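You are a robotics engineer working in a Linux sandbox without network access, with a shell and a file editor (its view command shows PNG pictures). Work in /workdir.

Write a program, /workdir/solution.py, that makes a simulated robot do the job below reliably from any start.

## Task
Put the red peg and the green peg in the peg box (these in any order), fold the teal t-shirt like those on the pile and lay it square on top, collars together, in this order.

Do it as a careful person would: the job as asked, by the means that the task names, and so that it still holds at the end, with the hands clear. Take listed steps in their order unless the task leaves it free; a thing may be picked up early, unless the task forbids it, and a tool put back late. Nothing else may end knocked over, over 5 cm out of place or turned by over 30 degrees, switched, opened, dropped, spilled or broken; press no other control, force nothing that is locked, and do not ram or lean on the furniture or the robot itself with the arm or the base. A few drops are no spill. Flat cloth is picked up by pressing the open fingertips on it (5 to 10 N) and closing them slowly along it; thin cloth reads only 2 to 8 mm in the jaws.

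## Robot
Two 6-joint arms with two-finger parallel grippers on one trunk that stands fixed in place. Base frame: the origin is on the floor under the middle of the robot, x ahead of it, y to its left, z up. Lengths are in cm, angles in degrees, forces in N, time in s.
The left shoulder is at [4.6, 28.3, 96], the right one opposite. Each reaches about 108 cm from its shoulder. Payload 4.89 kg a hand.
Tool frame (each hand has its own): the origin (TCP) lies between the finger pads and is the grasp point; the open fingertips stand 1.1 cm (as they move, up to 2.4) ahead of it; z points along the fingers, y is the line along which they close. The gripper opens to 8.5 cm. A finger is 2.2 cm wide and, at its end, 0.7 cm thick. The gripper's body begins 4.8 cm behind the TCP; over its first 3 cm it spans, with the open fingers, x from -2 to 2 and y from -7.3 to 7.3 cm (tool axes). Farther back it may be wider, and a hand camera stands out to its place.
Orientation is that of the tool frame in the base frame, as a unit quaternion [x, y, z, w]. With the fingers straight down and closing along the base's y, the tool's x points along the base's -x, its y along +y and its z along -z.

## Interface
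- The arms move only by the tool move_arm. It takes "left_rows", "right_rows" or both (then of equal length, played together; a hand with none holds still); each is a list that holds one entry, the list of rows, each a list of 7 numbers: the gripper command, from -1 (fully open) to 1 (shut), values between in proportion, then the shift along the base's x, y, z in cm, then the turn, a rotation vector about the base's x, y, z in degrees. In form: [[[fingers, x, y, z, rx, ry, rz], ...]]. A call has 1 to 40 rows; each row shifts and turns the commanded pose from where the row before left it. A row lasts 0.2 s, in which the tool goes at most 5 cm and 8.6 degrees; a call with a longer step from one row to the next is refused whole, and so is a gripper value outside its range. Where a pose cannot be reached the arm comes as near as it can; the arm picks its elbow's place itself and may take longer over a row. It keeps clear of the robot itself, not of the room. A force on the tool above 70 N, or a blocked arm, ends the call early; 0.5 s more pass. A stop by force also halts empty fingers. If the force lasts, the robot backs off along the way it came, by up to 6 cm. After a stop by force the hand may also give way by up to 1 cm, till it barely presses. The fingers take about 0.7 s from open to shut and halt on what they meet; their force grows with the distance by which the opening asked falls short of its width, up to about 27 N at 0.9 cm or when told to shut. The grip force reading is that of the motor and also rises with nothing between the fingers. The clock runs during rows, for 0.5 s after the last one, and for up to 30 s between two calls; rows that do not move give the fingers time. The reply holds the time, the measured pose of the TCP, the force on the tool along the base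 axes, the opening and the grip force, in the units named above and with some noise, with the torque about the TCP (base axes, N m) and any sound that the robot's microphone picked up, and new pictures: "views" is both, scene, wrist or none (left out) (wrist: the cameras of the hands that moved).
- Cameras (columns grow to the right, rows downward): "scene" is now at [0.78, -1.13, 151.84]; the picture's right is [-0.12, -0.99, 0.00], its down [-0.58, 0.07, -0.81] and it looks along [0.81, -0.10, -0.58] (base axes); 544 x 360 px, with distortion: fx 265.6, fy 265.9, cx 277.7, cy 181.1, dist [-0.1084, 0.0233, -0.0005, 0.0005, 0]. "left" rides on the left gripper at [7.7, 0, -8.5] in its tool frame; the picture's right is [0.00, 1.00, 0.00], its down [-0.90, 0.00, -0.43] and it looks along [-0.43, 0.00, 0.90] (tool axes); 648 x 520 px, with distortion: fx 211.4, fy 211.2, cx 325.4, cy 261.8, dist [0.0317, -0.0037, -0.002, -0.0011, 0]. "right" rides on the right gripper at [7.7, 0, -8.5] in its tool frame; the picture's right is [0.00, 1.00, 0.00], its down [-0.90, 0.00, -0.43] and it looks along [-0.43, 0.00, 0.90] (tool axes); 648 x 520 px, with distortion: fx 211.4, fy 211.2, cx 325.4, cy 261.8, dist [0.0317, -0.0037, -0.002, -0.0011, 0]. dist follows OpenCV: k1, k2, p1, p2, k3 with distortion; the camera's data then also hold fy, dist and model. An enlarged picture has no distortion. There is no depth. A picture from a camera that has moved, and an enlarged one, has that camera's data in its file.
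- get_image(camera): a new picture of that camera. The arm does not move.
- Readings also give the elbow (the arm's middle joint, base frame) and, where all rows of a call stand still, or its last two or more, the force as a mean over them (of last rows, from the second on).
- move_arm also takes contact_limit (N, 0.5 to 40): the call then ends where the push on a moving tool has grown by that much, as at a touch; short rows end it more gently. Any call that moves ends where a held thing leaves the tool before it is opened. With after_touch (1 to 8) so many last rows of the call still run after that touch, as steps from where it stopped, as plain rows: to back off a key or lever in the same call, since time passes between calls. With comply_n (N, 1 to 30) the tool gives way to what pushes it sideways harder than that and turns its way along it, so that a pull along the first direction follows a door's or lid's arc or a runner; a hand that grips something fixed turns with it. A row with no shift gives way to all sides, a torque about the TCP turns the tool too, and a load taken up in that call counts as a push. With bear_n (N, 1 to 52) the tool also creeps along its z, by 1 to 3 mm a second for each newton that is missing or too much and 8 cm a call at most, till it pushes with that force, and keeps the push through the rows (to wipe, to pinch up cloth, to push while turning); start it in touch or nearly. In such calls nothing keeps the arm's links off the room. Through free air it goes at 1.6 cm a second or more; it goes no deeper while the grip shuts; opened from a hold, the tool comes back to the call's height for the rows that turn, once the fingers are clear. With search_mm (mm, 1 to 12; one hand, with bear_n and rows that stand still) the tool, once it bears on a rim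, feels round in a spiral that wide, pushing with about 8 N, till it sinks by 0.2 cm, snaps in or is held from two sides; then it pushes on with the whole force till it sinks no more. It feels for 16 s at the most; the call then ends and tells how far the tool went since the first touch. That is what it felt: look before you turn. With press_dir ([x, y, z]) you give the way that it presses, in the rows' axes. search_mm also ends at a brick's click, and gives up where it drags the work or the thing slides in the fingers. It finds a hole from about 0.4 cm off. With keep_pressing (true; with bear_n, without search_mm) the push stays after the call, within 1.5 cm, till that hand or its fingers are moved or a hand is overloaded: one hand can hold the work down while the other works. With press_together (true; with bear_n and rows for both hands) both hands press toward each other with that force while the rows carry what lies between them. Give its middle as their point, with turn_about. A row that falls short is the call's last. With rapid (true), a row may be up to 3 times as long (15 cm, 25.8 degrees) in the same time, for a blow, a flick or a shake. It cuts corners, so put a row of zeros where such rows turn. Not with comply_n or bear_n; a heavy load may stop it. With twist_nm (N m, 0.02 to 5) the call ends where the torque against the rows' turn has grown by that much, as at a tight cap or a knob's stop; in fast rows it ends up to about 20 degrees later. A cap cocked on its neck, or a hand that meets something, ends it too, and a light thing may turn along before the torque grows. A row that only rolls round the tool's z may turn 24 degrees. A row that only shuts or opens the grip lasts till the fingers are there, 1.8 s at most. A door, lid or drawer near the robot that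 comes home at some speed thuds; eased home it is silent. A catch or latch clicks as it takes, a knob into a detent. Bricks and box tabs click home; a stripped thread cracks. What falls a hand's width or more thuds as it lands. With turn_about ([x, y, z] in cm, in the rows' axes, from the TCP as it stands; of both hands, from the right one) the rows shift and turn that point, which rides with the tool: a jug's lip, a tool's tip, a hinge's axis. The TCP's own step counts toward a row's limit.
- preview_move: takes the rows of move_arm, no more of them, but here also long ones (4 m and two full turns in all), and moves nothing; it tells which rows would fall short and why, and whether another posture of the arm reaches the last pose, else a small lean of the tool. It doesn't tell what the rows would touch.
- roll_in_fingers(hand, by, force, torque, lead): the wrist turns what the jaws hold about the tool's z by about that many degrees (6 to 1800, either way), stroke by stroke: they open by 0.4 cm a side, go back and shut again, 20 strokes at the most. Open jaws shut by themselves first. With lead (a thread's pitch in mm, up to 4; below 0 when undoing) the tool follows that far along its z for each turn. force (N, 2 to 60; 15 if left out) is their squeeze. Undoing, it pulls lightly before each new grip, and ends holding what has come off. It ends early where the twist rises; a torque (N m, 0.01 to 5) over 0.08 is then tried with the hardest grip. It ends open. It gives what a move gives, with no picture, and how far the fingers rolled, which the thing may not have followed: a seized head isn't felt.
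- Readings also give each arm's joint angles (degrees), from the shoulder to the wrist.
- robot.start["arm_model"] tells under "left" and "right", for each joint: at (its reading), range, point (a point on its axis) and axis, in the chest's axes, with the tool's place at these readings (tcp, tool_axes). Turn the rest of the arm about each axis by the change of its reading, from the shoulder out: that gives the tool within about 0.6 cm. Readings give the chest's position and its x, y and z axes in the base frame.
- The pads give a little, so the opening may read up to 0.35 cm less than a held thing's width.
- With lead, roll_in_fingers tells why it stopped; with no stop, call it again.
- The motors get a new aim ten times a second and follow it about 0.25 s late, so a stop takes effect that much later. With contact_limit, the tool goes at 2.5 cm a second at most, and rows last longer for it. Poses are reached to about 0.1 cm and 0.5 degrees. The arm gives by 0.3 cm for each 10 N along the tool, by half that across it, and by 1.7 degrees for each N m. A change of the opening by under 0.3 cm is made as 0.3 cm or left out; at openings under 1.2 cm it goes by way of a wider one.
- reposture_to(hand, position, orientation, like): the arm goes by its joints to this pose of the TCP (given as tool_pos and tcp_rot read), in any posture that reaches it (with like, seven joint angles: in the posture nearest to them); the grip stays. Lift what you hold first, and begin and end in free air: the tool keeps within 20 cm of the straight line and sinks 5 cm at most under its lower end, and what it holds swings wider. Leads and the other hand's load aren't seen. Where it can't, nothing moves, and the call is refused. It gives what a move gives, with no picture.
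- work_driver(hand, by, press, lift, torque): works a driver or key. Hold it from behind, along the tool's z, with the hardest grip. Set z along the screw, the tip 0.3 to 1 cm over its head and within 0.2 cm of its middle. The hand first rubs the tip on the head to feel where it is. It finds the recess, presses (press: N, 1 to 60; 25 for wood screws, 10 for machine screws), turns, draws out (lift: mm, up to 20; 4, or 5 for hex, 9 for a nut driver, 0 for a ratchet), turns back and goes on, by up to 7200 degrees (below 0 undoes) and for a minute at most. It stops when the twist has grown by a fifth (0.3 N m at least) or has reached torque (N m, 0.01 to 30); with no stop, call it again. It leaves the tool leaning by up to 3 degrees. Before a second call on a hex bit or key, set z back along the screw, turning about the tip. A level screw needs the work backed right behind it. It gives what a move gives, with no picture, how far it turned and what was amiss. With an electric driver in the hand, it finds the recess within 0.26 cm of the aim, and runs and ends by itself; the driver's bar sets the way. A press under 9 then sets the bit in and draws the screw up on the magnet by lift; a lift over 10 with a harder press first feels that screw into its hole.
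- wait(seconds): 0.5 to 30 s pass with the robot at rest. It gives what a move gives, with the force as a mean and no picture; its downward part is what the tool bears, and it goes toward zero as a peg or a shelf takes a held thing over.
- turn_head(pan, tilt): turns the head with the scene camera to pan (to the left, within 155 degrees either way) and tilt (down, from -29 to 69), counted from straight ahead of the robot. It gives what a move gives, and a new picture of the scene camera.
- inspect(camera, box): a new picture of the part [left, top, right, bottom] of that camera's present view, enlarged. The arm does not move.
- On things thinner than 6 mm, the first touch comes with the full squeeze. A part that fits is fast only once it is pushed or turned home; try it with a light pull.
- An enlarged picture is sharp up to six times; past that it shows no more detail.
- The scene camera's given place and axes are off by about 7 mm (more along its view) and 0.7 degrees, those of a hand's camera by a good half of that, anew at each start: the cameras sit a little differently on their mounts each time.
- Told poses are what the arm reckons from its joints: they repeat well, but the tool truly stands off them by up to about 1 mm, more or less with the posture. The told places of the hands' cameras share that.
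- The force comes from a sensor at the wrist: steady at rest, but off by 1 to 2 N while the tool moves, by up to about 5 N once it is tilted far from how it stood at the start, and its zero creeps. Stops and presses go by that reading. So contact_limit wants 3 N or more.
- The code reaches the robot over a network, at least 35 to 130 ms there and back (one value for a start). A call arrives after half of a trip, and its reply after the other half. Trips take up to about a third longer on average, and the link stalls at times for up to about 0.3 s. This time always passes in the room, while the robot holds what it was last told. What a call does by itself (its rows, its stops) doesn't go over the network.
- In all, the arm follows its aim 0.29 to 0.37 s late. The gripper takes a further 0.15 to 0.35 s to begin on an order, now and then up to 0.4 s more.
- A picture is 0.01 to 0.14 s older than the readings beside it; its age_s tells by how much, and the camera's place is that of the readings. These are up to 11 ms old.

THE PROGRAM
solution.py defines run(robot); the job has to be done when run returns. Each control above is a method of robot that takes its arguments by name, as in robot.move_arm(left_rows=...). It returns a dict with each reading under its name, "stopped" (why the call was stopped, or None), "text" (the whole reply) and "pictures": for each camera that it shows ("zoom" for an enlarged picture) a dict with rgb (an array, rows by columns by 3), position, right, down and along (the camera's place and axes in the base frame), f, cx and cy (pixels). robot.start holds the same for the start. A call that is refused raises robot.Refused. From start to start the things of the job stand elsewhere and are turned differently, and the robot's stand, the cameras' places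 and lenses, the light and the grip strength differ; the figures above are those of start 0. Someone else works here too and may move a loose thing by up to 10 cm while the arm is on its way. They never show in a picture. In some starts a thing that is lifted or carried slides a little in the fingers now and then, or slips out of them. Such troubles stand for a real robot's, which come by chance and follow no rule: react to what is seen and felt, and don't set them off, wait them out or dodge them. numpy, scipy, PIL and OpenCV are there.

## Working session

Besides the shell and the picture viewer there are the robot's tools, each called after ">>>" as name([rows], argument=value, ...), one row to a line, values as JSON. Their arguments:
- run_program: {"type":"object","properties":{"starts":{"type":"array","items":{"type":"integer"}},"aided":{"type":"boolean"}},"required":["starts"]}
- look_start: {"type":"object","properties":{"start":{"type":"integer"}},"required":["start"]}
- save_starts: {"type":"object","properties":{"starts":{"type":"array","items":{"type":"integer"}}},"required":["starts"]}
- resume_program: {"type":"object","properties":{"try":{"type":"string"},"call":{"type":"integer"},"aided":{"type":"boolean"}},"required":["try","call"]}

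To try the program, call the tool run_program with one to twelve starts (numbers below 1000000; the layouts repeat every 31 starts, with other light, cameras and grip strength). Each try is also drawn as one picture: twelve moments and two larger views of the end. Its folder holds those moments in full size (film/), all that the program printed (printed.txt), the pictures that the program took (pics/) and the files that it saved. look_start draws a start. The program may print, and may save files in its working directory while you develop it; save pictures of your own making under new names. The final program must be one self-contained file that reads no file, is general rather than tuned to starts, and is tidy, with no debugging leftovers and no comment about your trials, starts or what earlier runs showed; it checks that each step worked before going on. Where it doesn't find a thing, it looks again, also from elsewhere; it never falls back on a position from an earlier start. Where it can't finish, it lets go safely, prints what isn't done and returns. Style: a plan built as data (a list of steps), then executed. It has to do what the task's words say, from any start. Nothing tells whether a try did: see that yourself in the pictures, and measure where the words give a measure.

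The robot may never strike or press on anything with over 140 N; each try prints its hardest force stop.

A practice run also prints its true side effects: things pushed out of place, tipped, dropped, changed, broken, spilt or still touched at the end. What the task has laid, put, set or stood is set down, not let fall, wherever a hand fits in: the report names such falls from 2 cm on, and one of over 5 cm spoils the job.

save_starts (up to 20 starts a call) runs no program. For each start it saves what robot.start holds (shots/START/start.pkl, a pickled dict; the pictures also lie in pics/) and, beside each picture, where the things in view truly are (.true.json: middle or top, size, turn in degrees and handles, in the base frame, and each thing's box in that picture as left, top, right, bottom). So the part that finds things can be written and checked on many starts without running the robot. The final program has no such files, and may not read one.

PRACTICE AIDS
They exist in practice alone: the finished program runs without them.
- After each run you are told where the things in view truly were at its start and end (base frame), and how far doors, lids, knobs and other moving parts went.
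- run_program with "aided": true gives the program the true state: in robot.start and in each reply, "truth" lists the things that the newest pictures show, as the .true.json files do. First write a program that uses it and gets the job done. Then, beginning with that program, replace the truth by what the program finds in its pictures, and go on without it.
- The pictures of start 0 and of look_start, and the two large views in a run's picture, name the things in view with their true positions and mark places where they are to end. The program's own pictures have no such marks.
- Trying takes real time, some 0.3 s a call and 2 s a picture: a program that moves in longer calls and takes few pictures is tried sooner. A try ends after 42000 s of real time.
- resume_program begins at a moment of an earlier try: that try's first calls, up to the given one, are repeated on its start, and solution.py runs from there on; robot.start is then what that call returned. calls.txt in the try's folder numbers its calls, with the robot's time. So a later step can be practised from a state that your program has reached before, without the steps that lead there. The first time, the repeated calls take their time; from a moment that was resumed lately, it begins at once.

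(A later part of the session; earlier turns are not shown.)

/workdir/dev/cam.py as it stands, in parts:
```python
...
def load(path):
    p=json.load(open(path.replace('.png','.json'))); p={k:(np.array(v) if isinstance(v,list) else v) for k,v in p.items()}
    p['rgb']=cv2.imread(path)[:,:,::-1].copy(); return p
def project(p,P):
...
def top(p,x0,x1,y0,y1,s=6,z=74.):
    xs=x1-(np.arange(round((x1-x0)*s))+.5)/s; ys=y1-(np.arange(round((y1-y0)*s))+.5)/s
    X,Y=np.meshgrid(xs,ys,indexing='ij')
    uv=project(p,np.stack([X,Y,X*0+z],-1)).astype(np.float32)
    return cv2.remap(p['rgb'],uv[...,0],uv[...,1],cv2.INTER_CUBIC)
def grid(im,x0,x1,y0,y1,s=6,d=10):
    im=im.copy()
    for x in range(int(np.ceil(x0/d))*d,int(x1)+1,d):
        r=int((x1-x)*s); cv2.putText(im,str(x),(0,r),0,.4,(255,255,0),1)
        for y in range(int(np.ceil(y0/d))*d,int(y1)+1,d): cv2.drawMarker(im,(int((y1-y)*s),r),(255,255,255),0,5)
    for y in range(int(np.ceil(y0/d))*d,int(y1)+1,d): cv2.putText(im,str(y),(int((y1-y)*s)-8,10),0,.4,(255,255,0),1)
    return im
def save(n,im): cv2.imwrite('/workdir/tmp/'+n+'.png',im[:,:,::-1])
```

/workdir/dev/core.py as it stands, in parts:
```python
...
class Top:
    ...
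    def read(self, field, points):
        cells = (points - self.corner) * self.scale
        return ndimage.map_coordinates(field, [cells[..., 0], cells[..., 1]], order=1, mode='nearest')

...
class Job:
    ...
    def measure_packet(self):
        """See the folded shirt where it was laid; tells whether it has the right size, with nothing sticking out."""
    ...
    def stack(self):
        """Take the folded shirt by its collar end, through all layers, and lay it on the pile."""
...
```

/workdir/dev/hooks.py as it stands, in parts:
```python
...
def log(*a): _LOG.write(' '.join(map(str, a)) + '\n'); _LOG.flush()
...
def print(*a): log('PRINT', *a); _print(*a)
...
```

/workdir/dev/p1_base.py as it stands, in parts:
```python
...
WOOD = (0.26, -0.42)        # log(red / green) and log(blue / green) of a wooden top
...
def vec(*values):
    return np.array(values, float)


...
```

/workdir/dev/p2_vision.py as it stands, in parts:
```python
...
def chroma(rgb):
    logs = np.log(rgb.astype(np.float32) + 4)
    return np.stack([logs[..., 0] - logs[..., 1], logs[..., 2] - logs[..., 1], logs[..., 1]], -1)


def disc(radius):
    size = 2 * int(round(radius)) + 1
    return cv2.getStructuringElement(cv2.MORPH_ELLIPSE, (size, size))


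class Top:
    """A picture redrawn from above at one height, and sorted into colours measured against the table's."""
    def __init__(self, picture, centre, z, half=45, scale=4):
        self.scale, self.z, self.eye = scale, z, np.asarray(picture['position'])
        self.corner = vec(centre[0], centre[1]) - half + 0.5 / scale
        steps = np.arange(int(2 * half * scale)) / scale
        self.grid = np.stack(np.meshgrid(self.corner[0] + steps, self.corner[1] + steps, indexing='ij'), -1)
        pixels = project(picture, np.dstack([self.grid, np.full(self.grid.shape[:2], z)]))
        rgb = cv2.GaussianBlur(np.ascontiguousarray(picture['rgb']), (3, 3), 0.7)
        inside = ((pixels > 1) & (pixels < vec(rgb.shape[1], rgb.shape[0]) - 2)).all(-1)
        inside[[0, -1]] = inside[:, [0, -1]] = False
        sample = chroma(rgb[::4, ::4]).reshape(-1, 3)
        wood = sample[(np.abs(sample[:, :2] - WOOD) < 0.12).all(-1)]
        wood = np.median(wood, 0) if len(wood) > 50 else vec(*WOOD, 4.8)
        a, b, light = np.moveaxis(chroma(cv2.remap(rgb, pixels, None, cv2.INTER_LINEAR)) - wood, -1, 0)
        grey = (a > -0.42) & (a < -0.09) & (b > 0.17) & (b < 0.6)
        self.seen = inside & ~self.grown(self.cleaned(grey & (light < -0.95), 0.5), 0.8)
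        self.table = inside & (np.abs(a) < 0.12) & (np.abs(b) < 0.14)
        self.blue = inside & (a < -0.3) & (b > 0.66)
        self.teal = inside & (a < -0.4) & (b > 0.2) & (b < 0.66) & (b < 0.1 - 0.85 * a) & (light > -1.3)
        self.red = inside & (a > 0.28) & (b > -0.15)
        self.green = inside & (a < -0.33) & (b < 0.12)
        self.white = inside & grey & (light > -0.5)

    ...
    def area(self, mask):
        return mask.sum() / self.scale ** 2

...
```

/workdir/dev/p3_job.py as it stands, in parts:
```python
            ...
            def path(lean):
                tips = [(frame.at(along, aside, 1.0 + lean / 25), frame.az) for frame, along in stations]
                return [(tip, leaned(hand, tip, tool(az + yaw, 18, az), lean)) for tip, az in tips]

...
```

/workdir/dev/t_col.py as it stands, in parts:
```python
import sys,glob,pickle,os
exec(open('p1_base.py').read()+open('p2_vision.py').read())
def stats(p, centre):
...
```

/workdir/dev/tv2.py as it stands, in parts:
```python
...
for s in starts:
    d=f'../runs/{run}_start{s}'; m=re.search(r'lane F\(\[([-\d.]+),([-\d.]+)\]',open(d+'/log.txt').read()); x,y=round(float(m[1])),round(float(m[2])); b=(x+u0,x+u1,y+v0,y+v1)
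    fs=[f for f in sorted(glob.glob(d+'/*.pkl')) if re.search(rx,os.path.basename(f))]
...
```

```bash
cd /workdir/dev; cat > t_fin.py <<'E'
import glob,pickle,sys
for d in sorted(glob.glob('../runs/%s_*'%sys.argv[1])):
    print(d)
    fs=sorted(glob.glob(d+'/*measure_packet.pkl'))
    for f in fs:
        t=pickle.load(open(f,'rb')).get('truth') or []
        for x in t:
            if 'teal' in x['name']: print('   ',f[-22:-18],{k:v for k,v in x.items() if k not in('name','box','own_corners','handles','corners')})
print([x for x in t if 'folded' in x['name']][:1]); print([x for x in t if 'teal' in x['name']][:1])
E
python3 t_fin.py 018 | cut -c1-900
```

```text
../runs/018_start11
    146_ {'centre': [77.4, -4.9, 75.3], 'top_z': 78.3, 'lies_open': 0.28, 'neck': [88.5, -4.3, 75.4]}
    162_ {'centre': [77.4, -4.9, 75.3], 'top_z': 78.3, 'lies_open': 0.28, 'neck': [88.5, -4.3, 75.4]}
    184_ {'centre': [68.5, -30.4, 81.5], 'top_z': 84.6, 'lies_open': 0.28, 'neck': [79.6, -28.7, 82.3]}
    190_ {'centre': [67.0, -31.0, 81.4], 'top_z': 84.5, 'lies_open': 0.28, 'neck': [78.2, -30.2, 82.2]}
    196_ {'centre': [67.4, -30.9, 81.4], 'top_z': 84.7, 'lies_open': 0.28, 'neck': [78.5, -29.9, 82.2]}
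    202_ {'centre': [68.1, -30.6, 81.5], 'top_z': 84.7, 'lies_open': 0.27, 'neck': [79.1, -29.4, 82.2]}
../runs/018_start14
    155_ {'centre': [84.2, 4.4, 75.4], 'top_z': 78.1, 'lies_open': 0.25, 'neck': [95.2, 3.3, 75.4]}
    166_ {'centre': [84.2, 4.4, 75.4], 'top_z': 78.1, 'lies_open': 0.25, 'neck': [95.2, 3.3, 75.4]}
    187_ {'centre': [76.3, -21.7, 81.6], 'top_z': 84.1, 'lies_open': 0.25, 'neck': [87.5, -22.7, 80.4]}
    193_ {'centre': [76.1, -21.7, 81.5], 'top_z': 84.1, 'lies_open': 0.25, 'neck': [87.5, -22.6, 80.4]}
    199_ {'centre': [78.1, -21.7, 81.5], 'top_z': 84.1, 'lies_open': 0.25, 'neck': [89.2, -22.7, 79.7]}
    205_ {'centre': [76.3, -21.6, 81.5], 'top_z': 84.1, 'lies_open': 0.25, 'neck': [87.9, -22.5, 80.2]}
../runs/018_start18
    137_ {'centre': [76.9, 0.4, 75.4], 'top_z': 78.0, 'lies_open': 0.26, 'neck': [87.6, 1.4, 75.0]}
    148_ {'centre': [76.9, 0.4, 75.4], 'top_z': 78.0, 'lies_open': 0.26, 'neck': [87.6, 1.4, 75.0]}
    169_ {'centre': [72.1, -25.8, 81.6], 'top_z': 84.5, 'lies_open': 0.26, 'neck': [82.9, -24.2, 80.8]}
    175_ {'centre': [72.2, -25.7, 81.6], 'top_z': 84.5, 'lies_open': 0.26, 'neck': [83.0, -24.2, 80.8]}
    181_ {'centre': [72.2, -25.7, 81.6], 'top_z': 84.5, 'lies_open': 0.26, 'neck': [83.1, -24.2, 80.8]}
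    187_ {'centre': [72.1, -25.3, 81.6], 'top_z': 84.2, 'lies_open': 0.26, 'neck': [83.2, -23.8, 80.4]}
    193_ {'centre': [72.1, -25.3, 81.6], 'top_z': 84.2, 'lies_open': 0.26, 'neck': [83.3, -23.8, 80.4]}
    199_ {'centre': [72.2, -25.3, 81.6], 'top_z': 84.1, 'lies_open': 0.26, 'neck': [83.3, -23.8, 80.4]}
../runs/018_start20
../runs/018_start24
    166_ {'centre': [71.1, 12.3, 75.4], 'top_z': 78.0, 'lies_open': 0.27, 'neck': [81.6, 12.4, 75.1]}
    180_ {'centre': [71.1, 12.3, 75.4], 'top_z': 78.0, 'lies_open': 0.27, 'neck': [81.6, 12.4, 75.1]}
    202_ {'centre': [66.8, -12.0, 81.6], 'top_z': 84.6, 'lies_open': 0.26, 'neck': [77.9, -12.3, 81.6]}
    208_ {'centre': [66.1, -12.3, 81.5], 'top_z': 84.1, 'lies_open': 0.27, 'neck': [76.8, -13.2, 81.0]}
../runs/018_start6
    158_ {'centre': [76.0, 0.1, 75.4], 'top_z': 78.3, 'lies_open': 0.27, 'neck': [87.7, 0.1, 75.5]}
    169_ {'centre': [76.0, 0.1, 75.4], 'top_z': 78.3, 'lies_open': 0.27, 'neck': [87.7, 0.1, 75.5]}
    188_ {'centre': [76.0, 0.1, 75.4], 'top_z': 78.2, 'lies_open': 0.26, 'neck': [86.7, -0.3, 76.4]}
    210_ {'centre': [71.1, -26.7, 81.6], 'top_z': 84.5, 'lies_open': 0.26, 'neck': [82.1, -26.3, 81.0]}
    216_ {'centre': [72.7, -26.6, 81.5], 'top_z': 84.8, 'lies_open': 0.25, 'neck': [83.7, -25.9, 80.7]}
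    222_ {'centre': [72.2, -26.7, 81.5], 'top_z': 84.6, 'lies_open': 0.26, 'neck': [83.7, -25.9, 80.9]}
[{'name': 'folded t-shirt', 'centre': [71.9, -27.4, 79.2], 'size': [21.5, 24.4, 2.1], 'yaw': -86.0, 'tilt': 0, 'foot_top_z': [78.1, 80.2]}]
[{'name': 'teal t-shirt', 'centre': [72.2, -26.7, 81.5], 'corners': [[63.3, -37.3, 81.9], [82.6, -37.7, 81.7], [82.6, -16.4, 81.9], [61.3, -17.3, 82.4]], 'top_z': 84.6, 'own_corners': [[81.8, -24.5, 80.5], [83.4, -34.2, 81.8], [70.1, -26.5, 80.7], [68.8, -16.3, 80.6]], 'lies_open': 0.26, 'neck': [83.7, -25.9, 80.9]}]
```

```bash
cd /workdir/dev; for s in 24 11; do sed -n '/STEP bring the pile/,/STEP lay the/p' ../runs/018_start$s/log.txt | grep -v PIC| cut -c1-260; grep -i -n "force stop\|hardest" ../runs/018_start$s/printed.txt; done; grep -h "stopped" ../runs/01[678]_*/log.txt | grep -v "as much as" | cut -c1-220; grep -h "stack.*pinch.press\|pinch.press" ../runs/01[78]_*/log.txt | grep "o6\.[45]\|o7\.[12]" | cut -c1-160
```

```text
STEP bring the pile within reach call 166
   fit (F([86.6,-25.0],-4),0.58)
   track R([86.6,-25.0],-4,23.2x21.4) err [0.0,-0.7] 0 tilt 0 z 79.2
   drag (R([86.6,-25.0],-4,23.2x21.4),F([67.7,-13.2],0),6.17)
170 drag.touch n15 t320.4 r7279 r[86.4,-25.0,81.7] F[0.0,-0.0,1.0] o8.00 stopped in row 8 (right hand): the force on the tool changed by as much as was asked; the commanded  
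   touch 80.27
171 slide_pile.drag n17 t322.5 r7302 r[80.9,-21.4,81.4] F[-2.0,0.0,3.0] o8.04 stopped in row 8 (right hand): the force on the tool passed its limit at 70 N (the readings are from 
   fit (F([81.0,-21.3],-1),0.64)
   track R([81.0,-21.3],-1,23.2x21.4) err [-0.1,-0.7] 2 tilt 0 z 79.2
   drag (R([81.0,-21.3],-1,23.2x21.4),F([67.7,-13.2],0),6.12)
175 drag.touch n15 t328.4 r7328 r[80.8,-21.2,81.6] F[0.0,0.0,1.0] o8.00 stopped in row 7 (right hand): the force on the tool changed by as much as was asked; the commanded  
   touch 80.24
176 slide_pile.drag n13 t331.7 r7363 r[67.6,-13.2,81.3] F[4.0,-1.0,7.0] o8.04  
   fit (F([67.6,-12.7],-3),0.44)
   track R([67.6,-12.7],-3,23.2x21.4) err [-0.2,0.0] -1 tilt 0 z 79.2
STEP lay the shirt on the pile call 178
STEP bring the pile within reach call 146
   see pile R([94.6,-56.1],2,23.1x21.4) err [-0.0,-0.2] -2 tilt 0 z 79.2
   fit (F([94.4,-56.0],1),0.64)
   track R([94.4,-56.0],1,23.1x21.4) err [-0.2,-0.1] -3 tilt 0 z 79.2
   drag (R([94.4,-56.0],1,23.1x21.4),F([69.2,-30.4],-0),6.20)
152 drag.touch n15 t277.5 r6269 r[94.2,-56.0,81.6] F[0.0,0.0,-0.0] o8.04 stopped in row 7 (right hand): the force on the tool changed by as much as was asked; the commanded  
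   touch 80.19
153 slide_pile.drag n26 t282.8 r6322 r[72.3,-33.8,81.3] F[-1.0,-0.0,2.0] o8.04 stopped in row 24 (right hand): the force on the tool passed its limit at 70 N (the readings are fro 
   fit (F([73.1,-34.6],-0),0.44)
   track R([73.1,-34.6],-0,23.1x21.4) err [-0.3,-0.2] -2 tilt 0 z 79.2
   drag (R([73.1,-34.6],-0,23.1x21.4),F([69.2,-30.4],-0),6.09)
157 drag.touch n14 t288.4 r6350 r[72.9,-34.6,81.5] F[0.0,0.0,-0.0] o8.04 stopped in row 7 (right hand): the force on the tool changed by as much as was asked; the commanded  
   touch 80.14
158 slide_pile.drag n7 t290.5 r6371 r[69.2,-30.5,81.2] F[3.0,-2.0,5.0] o8.12  
   fit (F([69.5,-30.6],2),0.41)
   track R([69.5,-30.6],2,23.1x21.4) err [-0.3,-0.2] -1 tilt 0 z 79.2
STEP lay the shirt on the pile call 160
161 fetch_pile.slide_pile n29 t286.7 r3490 r[69.6,-30.8,81.1] F[-2.0,1.0,3.0] o8.05 stopped in row 29 (right hand): the force on the tool passed its limit at 70 N (the readings are fro 
PRINT bring the pile within reach: stopped in row 29 (right hand): the force on the tool passed its limit at 70 N (the readings are from after the stop); the commanded pose is now the measured one
265 take_corner.pinch n7 t483.2 r7904 r[76.6,-5.7,77.8] F[0.0,1.0,0.0] o0.00 stopped in row 7 (right hand): the held thing left the tool; the commanded pose is now the measured  
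PRINT spread the shirt: stopped in row 7 (right hand): the held thing left the tool; the commanded pose is now the measured one
160 fetch_pile.slide_pile n23 t283.2 r3210 r[90.9,-45.1,81.1] F[-3.0,1.0,7.0] o8.09 stopped in row 7 (right hand): the force on the tool passed its limit at 70 N (the readings are from 
PRINT bring the pile within reach: stopped in row 7 (right hand): the force on the tool passed its limit at 70 N (the readings are from after the stop); the commanded pose is now the measured one
50 stow_peg.carry_peg n14 t71.7 r227 l[88.2,15.9,84.5] F[0.0,-1.0,-1.0] o0.00 stopped in row 11 (left hand): the held thing left the tool; the commanded pose is now the measured  
153 slide_pile.drag n26 t282.8 r6322 r[72.3,-33.8,81.3] F[-1.0,-0.0,2.0] o8.04 stopped in row 24 (right hand): the force on the tool passed its limit at 70 N (the readings are fro 
171 slide_pile.drag n17 t322.5 r7302 r[80.9,-21.4,81.4] F[-2.0,0.0,3.0] o8.04 stopped in row 8 (right hand): the force on the tool passed its limit at 70 N (the readings are from 
160 pinch.press n4 t286.6 r6128 l[87.5,8.1,76.8] F[-0.0,-1.0,5.0] o6.52 r[86.7,-6.7,76.7] F[-1.0,-0.0,5.0] o6.57  
179 pinch.press n4 t331.3 r6825 l[88.0,11.2,76.8] F[-2.0,0.0,6.0] o6.55 r[88.1,-3.6,76.7] F[0.0,1.0,6.0] o6.53  
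180 pinch.press n2 t332.5 r6878 l[88.0,11.2,76.8] F[-2.0,0.0,6.0] o6.55 r[88.1,-3.6,76.7] F[-0.0,0.0,7.0] o6.53  
199 pinch.press n4 t359.9 r8221 l[84.7,-16.0,82.9] F[-1.0,0.0,4.0] o7.28 r[85.4,-31.0,82.6] F[-2.0,0.0,7.0] o7.20  
158 pinch.press n4 t271.5 r5562 l[83.5,14.6,76.8] F[-1.0,0.0,5.0] o6.59 r[82.7,0.3,76.8] F[-1.0,0.0,5.0] o6.53  
161 pinch.press n4 t290.6 r5875 l[93.1,12.1,76.8] F[-0.0,-0.0,5.0] o6.48 r[94.0,-2.5,76.9] F[-1.0,-2.0,6.0] o6.55  
195 pinch.press n4 t329.6 r5835 l[93.1,11.6,76.7] F[-0.0,-0.0,5.0] o6.55 r[93.2,-2.8,76.7] F[1.0,0.0,3.0] o6.44  
196 pinch.press n2 t330.6 r5897 l[93.1,11.6,76.7] F[-1.0,0.0,5.0] o6.55 r[93.2,-2.8,76.6] F[1.0,1.0,5.0] o6.44  
215 pinch.press n4 t355.8 r7021 l[86.7,-13.4,82.8] F[0.0,-1.0,4.0] o7.28 r[85.8,-27.9,82.7] F[1.0,-0.0,6.0] o7.28  
142 pinch.press n4 t233.9 r4704 l[83.5,13.1,76.9] F[-0.0,1.0,7.0] o6.56 r[83.1,-0.8,76.7] F[0.0,1.0,3.0] o6.53  
143 pinch.press n2 t235.0 r4801 l[83.5,13.1,76.9] F[-0.0,1.0,8.0] o6.56 r[83.1,-0.8,76.6] F[-0.0,2.0,5.0] o6.53  
158 pinch.press n4 t254.2 r5631 l[85.1,13.5,76.7] F[-1.0,1.0,8.0] o7.28 r[84.4,-1.3,76.4] F[-1.0,1.0,3.0] o7.17  
159 pinch.press n2 t255.3 r5671 l[85.0,13.5,76.7] F[-0.0,1.0,6.0] o7.28 r[84.5,-1.3,76.4] F[-2.0,1.0,5.0] o7.17  
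164 pinch.press n4 t298.0 r6450 l[88.1,2.5,76.7] F[1.0,0.0,5.0] o6.61 r[88.6,-12.3,76.7] F[1.0,0.0,4.0] o6.52  
165 pinch.press n2 t299.2 r6489 l[88.0,2.5,76.7] F[1.0,0.0,7.0] o6.61 r[88.6,-12.3,76.6] F[1.0,0.0,5.0] o6.55  
168 pinch.press n4 t302.5 r6095 l[94.1,11.4,76.7] F[1.0,0.0,6.0] o6.47 r[93.9,-3.1,76.8] F[-0.0,-0.0,4.0] o6.45  
150 pinch.press n4 t282.6 r6562 l[87.2,7.1,76.8] F[-1.0,0.0,6.0] o6.55 r[87.0,-7.6,76.7] F[-0.0,1.0,6.0] o6.53  
182 pinch.press n4 t340.0 r7479 l[82.0,19.0,76.7] F[1.0,-0.0,4.0] o6.52 r[82.6,5.1,76.8] F[0.0,0.0,4.0] o6.52  
183 pinch.press n2 t341.1 r7533 l[82.0,19.0,76.7] F[1.0,-0.0,6.0] o6.52 r[82.6,5.1,76.8] F[-0.0,0.0,5.0] o6.52  
171 pinch.press n4 t288.1 r6010 l[87.1,6.5,76.8] F[-1.0,0.0,6.0] o6.55 r[86.5,-8.3,76.8] F[-1.0,0.0,7.0] o6.55  
190 pinch.press n4 t305.2 r6611 l[86.0,6.3,76.6] F[0.0,0.0,5.0] o7.29 r[85.2,-8.4,76.5] F[-0.0,0.0,4.0] o7.18  
191 pinch.press n2 t306.4 r6666 l[86.1,6.3,76.6] F[0.0,1.0,6.0] o7.29 r[85.2,-8.4,76.5] F[-1.0,0.0,6.0] o7.22  
```

```bash
cd /workdir/runs; cat 018_start24/printed.txt | tail -5; grep -n -i "70 N\|force" 018_start24/calls.txt | head -20 | cut -c1-250; head -5 018_start24/calls.txt; ls /workdir; grep -h "slide_pile.drag\|slide_pile n" 01[5678]_*/log.txt | cut -c1-110 | awk '{print $3,$6,$7,$8,$9}' | column -c 200
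```

```text
turn it face down: a hand caught too little cloth
turn it face down: a hand caught too little cloth
fold it in half: a hand caught too little cloth
Done.
1 0.1 s get_image
2 0.6 s get_image
3 3.1 s move_arm
4 4.4 s turn_head
5 5.9 s turn_head
dev
pics
runs
shots
solution.py
start0
tmpbash: column: command not found
```

```bash
cd /workdir/runs; grep -h "slide_pile.drag\|slide_pile n" 01[5678]_*/log.txt | cut -c1-130 | awk '{print $3,$6,$7,$8,$9}' | paste - - ; python3 - <<'E'
from PIL import Image
im=Image.open('018_start24/film.png'); print(im.size)
E
```

```text
n26 r[69.4,-30.1,81.0] F[2.0,-2.0,5.0] o8.09 	n10 r[87.4,-25.5,81.1] F[0.0,4.0,5.0] o8.12 
n14 r[86.9,-32.8,81.1] F[-0.0,3.0,4.0] o8.13 	n16 r[73.1,-18.7,81.0] F[4.0,-2.0,5.0] o8.16 
n13 r[67.0,-32.8,81.0] F[3.0,-2.0,5.0] o8.08 	n26 r[74.4,-21.3,81.0] F[3.0,-3.0,5.0] o8.21 
n5 r[74.3,-21.3,81.0] F[3.0,-3.0,6.0] o8.15 	n26 r[90.2,-53.9,81.1] F[-2.0,3.0,4.0] o8.12 
n25 r[74.4,-22.3,81.0] F[3.0,-4.0,5.0] o8.12 	n5 r[74.3,-22.2,81.1] F[2.0,-2.0,4.0] o8.09 
n26 r[90.2,-54.1,81.1] F[-1.0,3.0,4.0] o8.09 	n29 r[69.6,-30.8,81.1] F[-2.0,1.0,3.0] o8.05 stopped
n29 r[85.1,-70.2,81.0] F[-2.0,4.0,5.0] o8.07 	n29 r[69.4,-31.9,81.0] F[1.0,-2.0,4.0] o8.12 
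n29 r[84.8,-70.1,81.0] F[-2.0,4.0,5.0] o8.12 	n8 r[79.6,-31.2,81.0] F[0.0,4.0,5.0] o8.12 
n11 r[87.7,-25.5,81.1] F[-0.0,4.0,4.0] o8.12 	n18 r[68.6,-12.5,81.1] F[3.0,-2.0,5.0] o8.09 
n5 r[68.4,-12.4,81.1] F[2.0,-2.0,4.0] o8.09 	n4 r[68.4,-12.5,81.1] F[3.0,-2.0,4.0] o8.03 
n18 r[87.6,-25.6,81.1] F[-3.0,2.0,4.0] o8.12 	n23 r[90.9,-45.1,81.1] F[-3.0,1.0,7.0] o8.09 stopped
n22 r[72.2,-25.4,81.1] F[5.0,-2.0,7.0] o7.88 	n24 r[94.0,-48.9,81.0] F[-3.0,3.0,4.0] o8.16 
n18 r[98.2,-34.7,81.3] F[1.0,3.0,5.0] o8.07 	n17 r[92.8,-37.8,81.3] F[0.0,3.0,5.0] o8.08 
n19 r[72.1,-25.2,81.2] F[4.0,-2.0,6.0] o8.16 	n12 r[89.9,-31.5,81.2] F[1.0,3.0,5.0] o8.11 
n17 r[73.4,-21.4,81.2] F[3.0,-1.0,7.0] o8.08 	n5 r[73.3,-21.4,81.2] F[3.0,0.0,6.0] o8.08 
n5 r[73.3,-21.4,81.2] F[2.0,2.0,6.0] o8.08 	n4 r[73.2,-21.4,81.2] F[2.0,1.0,8.0] o8.08 
n12 r[81.1,-32.8,81.3] F[0.0,4.0,5.0] o8.13 	n16 r[68.2,-17.3,81.2] F[2.0,1.0,6.0] o8.16 
n18 r[98.5,-34.6,81.4] F[0.0,3.0,4.0] o8.11 	n21 r[74.1,-20.8,81.2] F[2.0,-2.0,5.0] o8.07 
n27 r[74.2,-20.5,81.2] F[2.0,-3.0,6.0] o8.09 	n5 r[74.3,-20.6,81.2] F[1.0,-4.0,5.0] o8.09 
n15 r[68.4,-18.9,81.2] F[2.0,-2.0,5.0] o8.09 	n26 r[72.3,-33.8,81.3] F[-1.0,-0.0,2.0] o8.04 stopped
n7 r[69.2,-30.5,81.2] F[3.0,-2.0,5.0] o8.12 	n27 r[75.1,-20.0,81.2] F[2.0,-4.0,6.0] o8.11 
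n18 r[72.1,-25.2,81.2] F[3.0,-1.0,5.0] o8.07 	n12 r[86.3,-24.6,81.3] F[1.0,2.0,5.0] o8.08 
n17 r[80.9,-21.4,81.4] F[-2.0,0.0,3.0] o8.04 stopped	n13 r[67.6,-13.2,81.3] F[4.0,-1.0,7.0] o8.04 
n23 r[71.1,-26.1,81.1] F[4.0,-1.0,6.0] o8.07 	
(1280, 1000)
```

View /workdir/runs/018_start24/film.png

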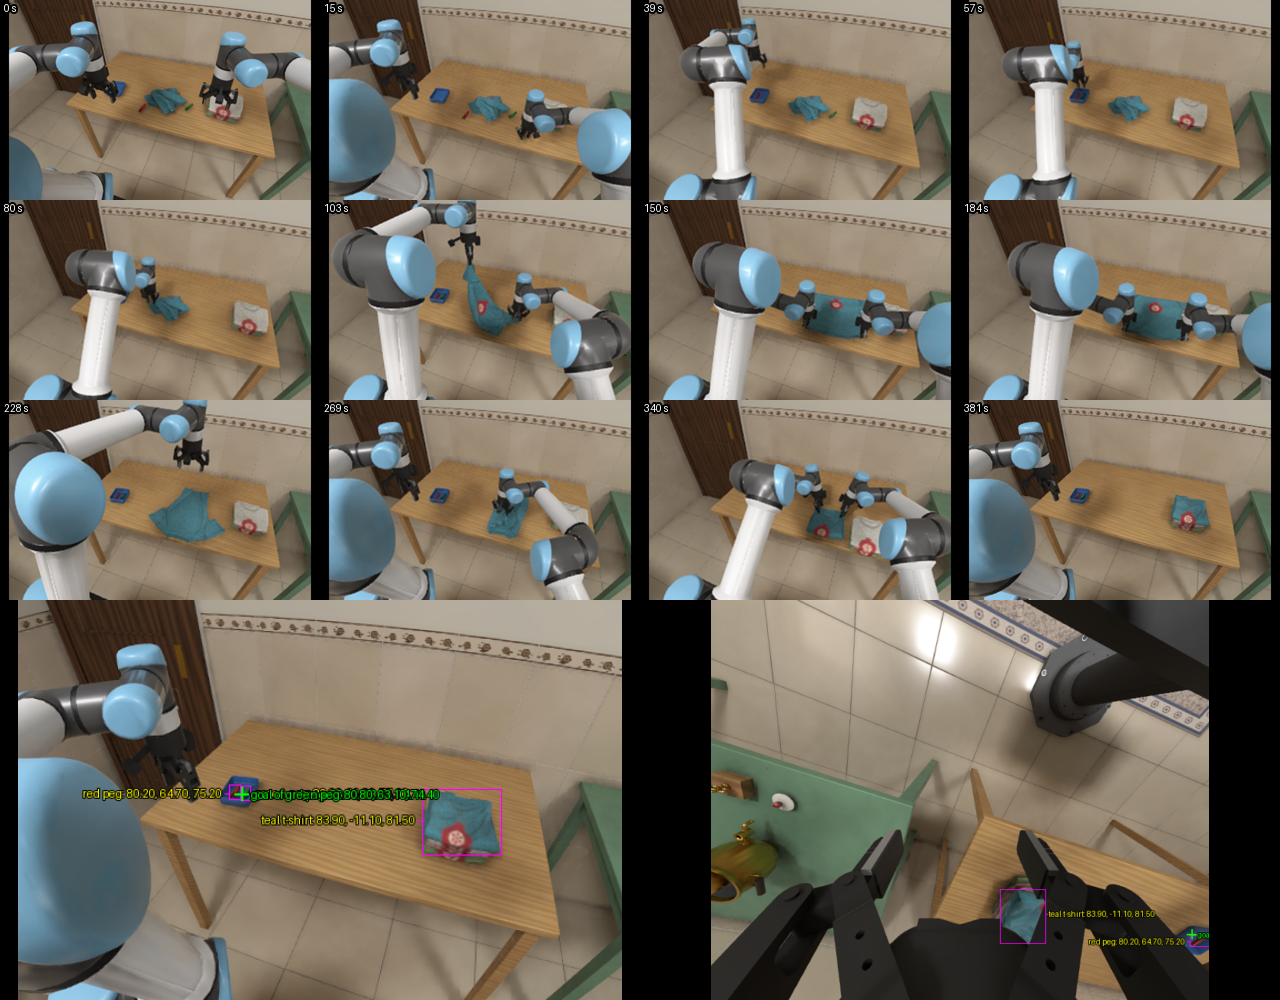

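```bash
cd /workdir/dev; cat > pv.py <<'E'
import sys,glob,re,os
from cam import *
# pv.py run starts idx : top views of measure_packet pictures in the pile's frame (z=81.5), true pile outline drawn
run=sys.argv[1]; tiles=[]; ks=eval('['+sys.argv[3]+']'); S=10
for s in sys.argv[2].split(','):
    d=f'../runs/{run}_start{s}'; L=open(d+'/log.txt').read(); seg=L[L.index('STEP set it square'):]; seg=seg[:seg.index('STEP push')]
    m=re.findall(r'track R\(\[([-\d.]+),([-\d.]+)\],([-\d]+)',L[:L.index('STEP set it square')])[-1]; x,y,az=map(float,m); az+=1.5; x+=.3
    fs=re.findall(r'PIC (\d+_measure_packet)',seg)
    for k in ks:
        p=pickle.load(open(f'{d}/{fs[k]}.pkl','rb')); c,sn=np.cos(np.radians(az)),np.sin(np.radians(az))
        U,V=np.meshgrid(17-(np.arange(34*S)+.5)/S,16-(np.arange(32*S)+.5)/S,indexing='ij')
        uv=project(p,np.stack([x+c*U-sn*V,y+sn*U+c*V,U*0+81.5],-1)).astype(np.float32); im=cv2.remap(p['rgb'],uv[...,0],uv[...,1],cv2.INTER_CUBIC)
        im=np.clip(im*(130/np.percentile(im,60)*.8),0,255).astype(np.uint8).copy()
        cv2.rectangle(im,(int((16-10.75)*S),int((17-12.2)*S)),(int((16+10.75)*S),int((17+12.2)*S)),(255,255,0),1); cv2.putText(im,s+' '+fs[k][:3],(2,12),0,.45,(0,0,0),1); tiles.append(im)
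C=int(sys.argv[4]) if len(sys.argv)>4 else len(ks); tiles+=[tiles[0]*0]*(-len(tiles)%C)
save('a',np.vstack([np.hstack(tiles[i:i+C]) for i in range(0,len(tiles),C)]))
E
rm -f ../tmp/a.png; python3 pv.py 018 6,14,18,24,11 0,1,-1 6
```

```text
(no output)
```

View /workdir/tmp/a.png

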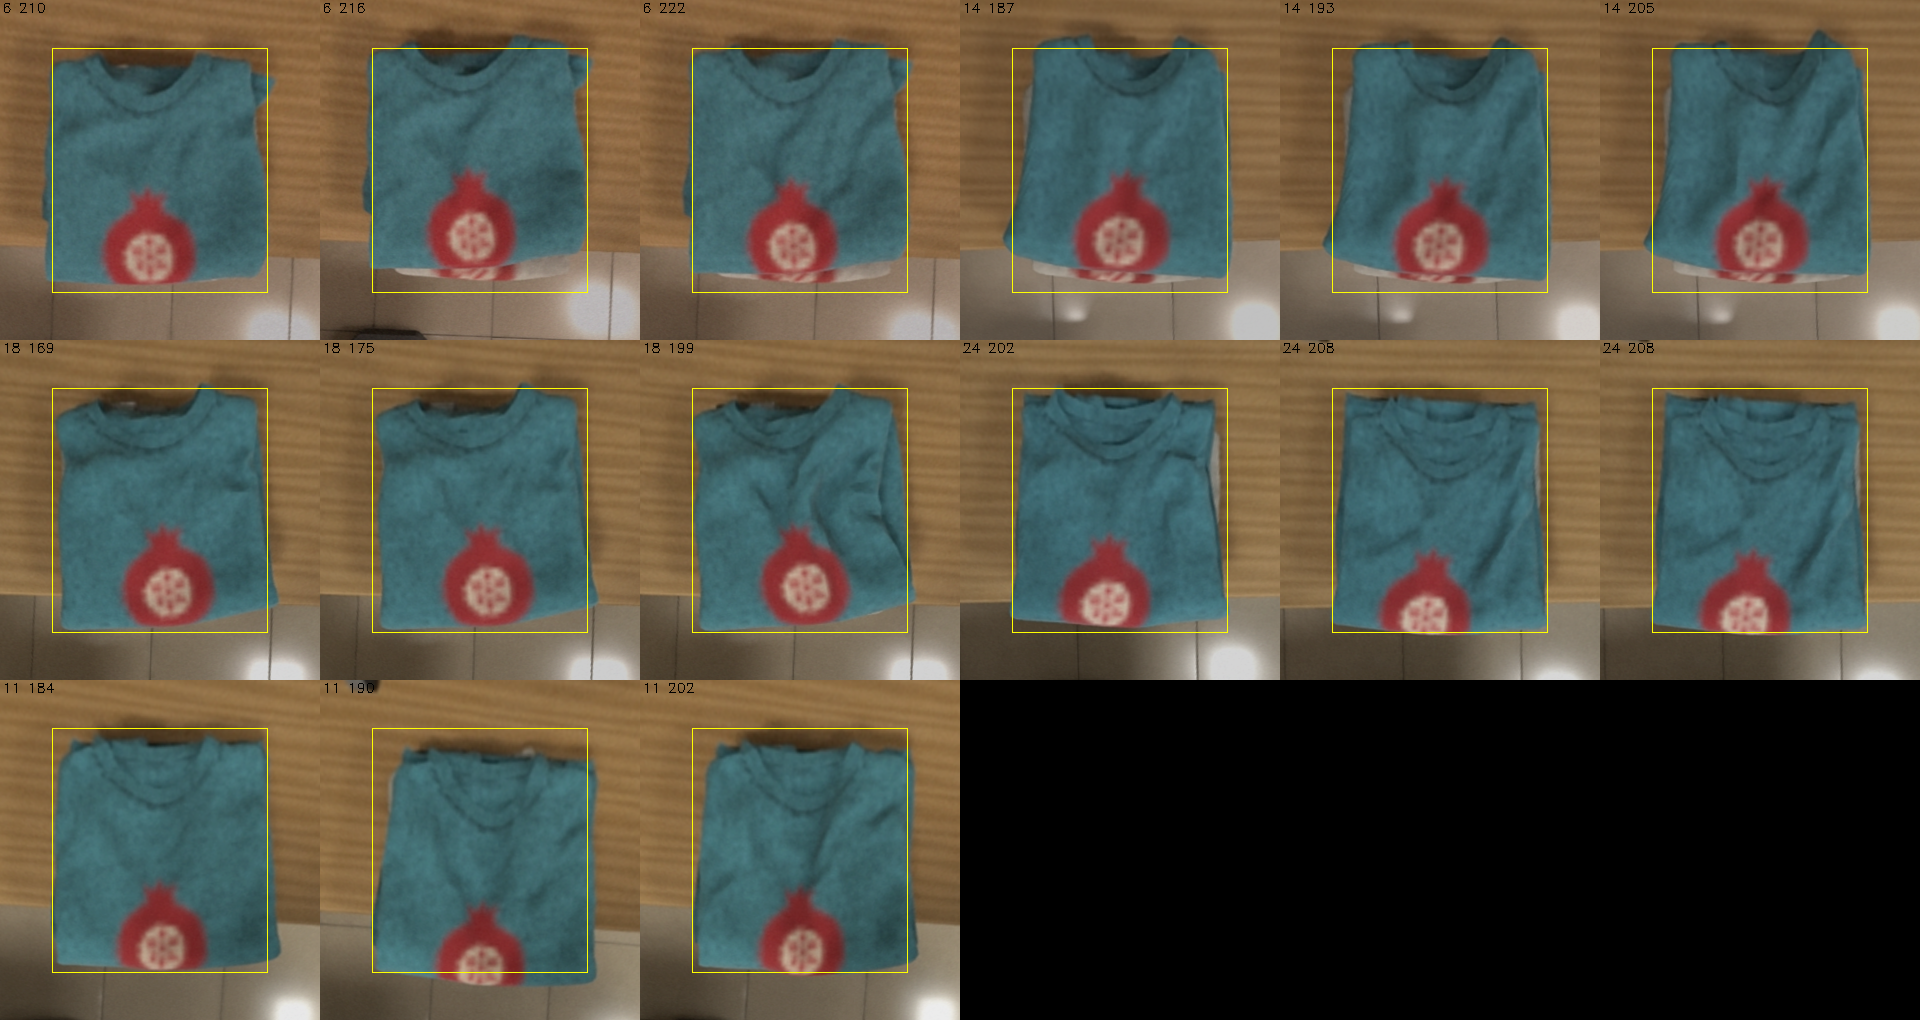

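```bash
cd /workdir/dev; cat > t_tl.py <<'E'
import json,glob
from cam import *
tiles=[]
for n in (22,29):
    tr=json.load(open(f'../shots/{n}/pics/000_scene.true.json')); tr=tr if isinstance(tr,list) else tr.get('things',tr)
    for t in tr: print(n,t['name'],t['centre'],t.get('yaw'))
    p=load(f'../shots/{n}/pics/000_scene.png'); b=(-10,150,-130,130) 
    im=grid(top(p,*b,s=3),*b,s=3,d=20)
    for c,col in (((6,42),(255,0,0)),((6,-42),(0,0,255))):
        for r in (92.6,102,107): cv2.circle(im,(int((130-c[1])*3),int((150-c[0])*3)),int(r*3),col,1)
    tiles.append(im)
save('a',np.hstack(tiles))
E
rm -f ../tmp/a.png; python3 t_tl.py
```

```text
22 red peg [85.1, -13.7, 74.8] -21.0Traceback (most recent call last):
  File "/workdir/dev/t_tl.py", line 6, in <module>
    for t in tr: print(n,t['name'],t['centre'],t.get('yaw'))
                                   ~^^^^^^^^^^
KeyError: 'centre'
```

View /workdir/tmp/a.png

```text
The path /workdir/tmp/a.png does not exist. Please provide a valid path.
```

```bash
cd /workdir/dev; sed -i "s/t\['centre'\],t.get/t.get('centre'),t.get/" t_tl.py; python3 t_tl.py
```

```text
22 red peg [85.1, -13.7, 74.8] -21.0
22 eid pegs None -168.0
22 green peg [65.5, -35.1, 74.8] -76.0
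22 teal t-shirt [83.2, -39.1, 76.6] None
22 folded t-shirt [59.9, -71.6, 79.2] -114.0
22 folded t-shirt [60.8, -72.3, 77.1] -113.0
22 folded t-shirt [60.6, -71.4, 75.0] -115.0
29 red peg [63.8, 31.8, 74.8] 19.0
29 eid pegs None -85.0
29 green peg [88.7, 9.0, 74.8] 66.0
29 teal t-shirt [81.5, 33.7, 76.6] None
29 peg box [57.1, 61.8, 75.7] -85.0
```

View /workdir/tmp/a.png

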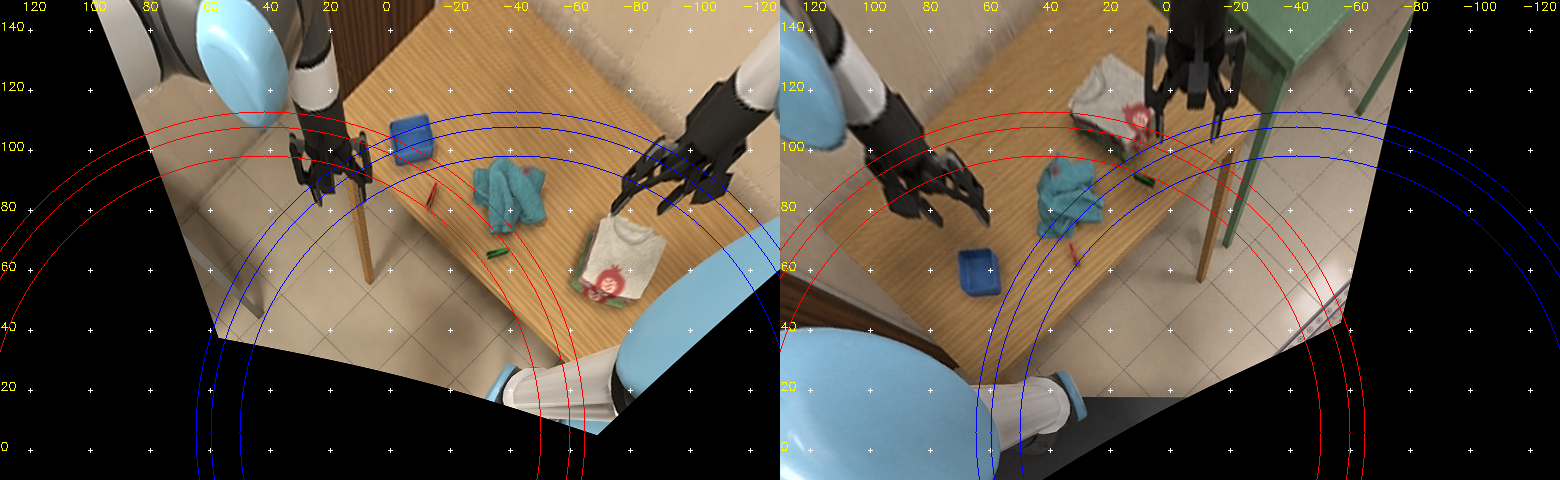

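```bash
cd /workdir/dev; mkdir -p old18; cp p1_base.py p2_vision.py p3_job.py old18/; python3 - <<'E'
import re
def sub(f,a,b,n=1):
    s=open(f).read(); assert s.count(a)>=1,(f,a); open(f,'w').write(s.replace(a,b,n))
sub('p2_vision.py','''def disc(radius):''','''def wood_colour(colours):
    """The colour of the table among those of a view of it: the yellowest cluster that could be wood."""
    colours = colours[(np.abs(colours[:, :2] - WOOD) < 0.25).all(-1) & (colours[:, 2] > 3.9)]
    if len(colours) < 50:
        return vec(*WOOD, 4.8)
    wood = np.median(colours[colours[:, 1] <= np.percentile(colours[:, 1], 30)], 0)
    for _ in range(3):
        offsets = np.abs(colours[:, :2] - wood[:2]).max(-1)
        wood = np.median(colours[offsets <= max(0.1, offsets.min())], 0)
    return wood


def disc(radius):''')
sub('p2_vision.py','''        sample = chroma(rgb[::4, ::4]).reshape(-1, 3)
        wood = sample[(np.abs(sample[:, :2] - WOOD) < 0.12).all(-1)]
        wood = np.median(wood, 0) if len(wood) > 50 else vec(*WOOD, 4.8)
        a, b, light = np.moveaxis(chroma(cv2.remap(rgb, pixels, None, cv2.INTER_LINEAR)) - wood, -1, 0)
''','''        colours = chroma(cv2.remap(rgb, pixels, None, cv2.INTER_LINEAR))
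        a, b, light = np.moveaxis(colours - wood_colour(colours[inside][::5]), -1, 0)
''')
E
cat > t_wood.py <<'E'
import sys,glob,pickle,os,re
src=open('p1_base.py').read()+open('p2_vision.py').read()
exec(src)
rec=[]
_w=wood_colour
def wood_colour(c):
    v=_w(c); rec.append(v); return v
worst=[]
for f in sorted(glob.glob('../runs/01[5-8]_*/*.pkl')):
    n=os.path.basename(f)
    if '_z_' in n or '_hl_' in n or '_hr_' in n or n[:3] in('001','002'): continue
    p=pickle.load(open(f,'rb')); pos=np.array(p['position']); al=np.array(p['along'])
    if 'glance' in n: c,half=np.array([88,0.]),65
    else:
        c=(pos+(al+0.47*np.array(p['down']))*(74-pos[2])/(al+0.47*np.array(p['down']))[2])[:2]; half={'find':30,'take_peg':16,'carry_peg':24,'lying_cloth':24,'track_pile':32,'measure_packet':30,'trail':30}.get(n[4:-4],45)
    Top(p,c,74.5,half,2)
    s=chroma(cv2.GaussianBlur(p['rgb'],(3,3),.7)[::4,::4]).reshape(-1,3); w=s[(np.abs(s[:,:2]-WOOD)<.12).all(-1)]; w=np.median(w,0)
    worst.append((np.abs(rec[-1]-w)[:2].max(),abs(rec[-1]-w)[2],f[8:],rec[-1].round(2),w.round(2)))
print(len(worst))
for k in (0,1):
    worst.sort(key=lambda x:-x[k])
    for w in worst[:14]: print(round(w[k],2),*w[2:])
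    print(np.percentile([w[k] for w in worst],[50,90,99]))
E
time python3 t_wood.py
```

```text
1053
0.17 018_start20/007_survey.pkl [ 0.42 -0.55  4.68] [ 0.33 -0.38  4.19]
0.16 018_start20/016_survey.pkl [ 0.42 -0.54  4.79] [ 0.33 -0.38  4.3 ]
0.06 018_start20/010_survey.pkl [ 0.26 -0.42  4.8 ] [ 0.32 -0.36  4.22]
0.06 017_start7/061_take_peg.pkl [ 0.27 -0.43  4.75] [ 0.25 -0.37  4.78]
0.05 016_start0/033_take_peg.pkl [ 0.26 -0.43  4.79] [ 0.22 -0.37  5.  ]
0.05 016_start2/182_lying_cloth.pkl [ 0.2  -0.32  4.93] [ 0.24 -0.37  4.76]
0.05 016_start13/068_find.pkl [ 0.28 -0.48  4.77] [ 0.26 -0.43  4.83]
0.05 016_start2/181_lying_cloth.pkl [ 0.2  -0.32  4.88] [ 0.24 -0.37  4.7 ]
0.05 015_start0/031_take_peg.pkl [ 0.25 -0.42  4.83] [ 0.22 -0.37  5.04]
0.05 018_start6/062_find.pkl [ 0.31 -0.47  4.79] [ 0.29 -0.42  4.83]
0.05 015_start5/031_take_peg.pkl [ 0.26 -0.43  4.45] [ 0.23 -0.38  4.64]
0.05 016_start5/033_take_peg.pkl [ 0.26 -0.43  4.42] [ 0.23 -0.38  4.61]
0.05 018_start6/160_find.pkl [ 0.31 -0.47  4.77] [ 0.29 -0.42  4.81]
0.05 016_start5/062_find.pkl [ 0.26 -0.44  4.63] [ 0.24 -0.39  4.69]
[0.02212191 0.03391581 0.04747538]
0.58 018_start20/010_survey.pkl [ 0.26 -0.42  4.8 ] [ 0.32 -0.36  4.22]
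0.49 018_start20/007_survey.pkl [ 0.42 -0.55  4.68] [ 0.33 -0.38  4.19]
0.48 018_start20/016_survey.pkl [ 0.42 -0.54  4.79] [ 0.33 -0.38  4.3 ]
0.44 017_start12/223_lying_cloth.pkl [ 0.29 -0.46  4.32] [ 0.27 -0.43  4.75]
0.43 017_start7/222_lying_cloth.pkl [ 0.32 -0.47  4.39] [ 0.28 -0.45  4.82]
0.4 017_start12/240_lying_cloth.pkl [ 0.29 -0.45  4.42] [ 0.26 -0.43  4.82]
0.39 017_start7/260_lying_cloth.pkl [ 0.31 -0.47  4.51] [ 0.28 -0.45  4.91]
0.39 017_start12/206_lying_cloth.pkl [ 0.29 -0.46  4.43] [ 0.27 -0.43  4.82]
0.36 017_start7/241_lying_cloth.pkl [ 0.31 -0.47  4.49] [ 0.28 -0.45  4.84]
0.35 018_start24/188_lying_cloth.pkl [ 0.27 -0.46  4.28] [ 0.25 -0.43  4.62]
0.33 016_start5/222_lying_cloth.pkl [ 0.26 -0.42  4.8 ] [ 0.25 -0.41  4.47]
0.32 016_start5/206_lying_cloth.pkl [ 0.26 -0.42  4.8 ] [ 0.25 -0.41  4.48]
0.31 017_start12/187_lying_cloth.pkl [ 0.29 -0.47  4.3 ] [ 0.28 -0.44  4.62]
0.29 016_start5/205_lying_cloth.pkl [ 0.26 -0.42  4.8 ] [ 0.25 -0.41  4.51]
[0.06899309 0.14532709 0.32814896]
real	0m14.702s
user	0m12.065s
sys	0m2.088s
```

```bash
cd /workdir/dev; cat > t_reg.py <<'E'
import sys,glob,pickle,os,re,json
import numpy as np
def ns(d):
    g={}; exec(open(d+'/p1_base.py').read()+open(d+'/p2_vision.py').read(),g); return g
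O,N=ns(sys.argv[1]),ns('.')
def det(g,thing,p,c,half,scale=4):
    T=g['Top']; z=74
    if thing=='box': return g['see_box'](T(p,c,z+3.5,half,scale),z)
    if thing=='pile': return g['see_pile'](T(p,c,z+5.2,half,scale),z)
    top=T(p,c,z+.8,half,scale)
    if thing=='shirt':
        b=g['see_shirt'](top); return None if b is None else g['Frame']((*top.grid[b].mean(0),z),top.area(b)/100)
    return g['see_peg'](top,thing,z)
cnt=0
def cmp(f,thing,p,c,half,scale=4,true=None):
    global cnt; cnt+=1
    a,b=det(O,thing,p,c,half,scale),det(N,thing,p,c,half,scale)
    s=lambda v:None if v is None else (v.origin[:2].round(1).tolist(),round(v.az,1))
    if (a is None)!=(b is None) or a and (O['gap'](a.origin,b.origin)>(0.3 if half<60 else 1) or abs(O['wrap'](a.az-b.az,180))>(3 if half<60 else 20)): print(f,thing,s(a),s(b),true)
for d in sorted(glob.glob('../runs/01[678]_*')):
    L=open(d+'/log.txt').read().split('\n'); last=None
    for l in L:
        m=re.match(r'\d+ PIC (\S+)',l)
        if m:
            last=m[1]; p=pickle.load(open(f'{d}/{last}.pkl','rb'))
            if 'glance' in last:
                for t in ('shirt','box','pile','red','green'): cmp(d[8:]+' '+last,t,p,np.array([88,0.]),65,3)
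            if re.search('see_hem|fit_shirt|loose_end|measure_packet',last):
                c=np.array(p['position'])[:2]+[15,0]; cmp(d[8:]+' '+last,'shirt',p,c,45)
        m=re.match(r'   see (\w+) [RF]\(\[([-\d.]+),([-\d.]+)',l)
        if m and 'glance' not in last: cmp(d[8:]+' '+last,m[1],p,np.array([float(m[2]),float(m[3])]),{'take':16,'carr':24}.get(last[4:8],30),6 if 'take' in last else 4)
print(cnt)
E
time python3 t_reg.py old18
```

```text
016_start0 005_glance pile ([91.6, -55.2], -21.8) ([92.6, -55.6], -21.4) None
016_start16 004_glance box ([84.3, 53.8], -0.0) ([84.3, 53.8], 90.0) None
018_start11 005_glance green None ([73.9, -45.1], 146.7) None
786
real	1m13.702s
user	1m6.518s
sys	0m9.386s
```

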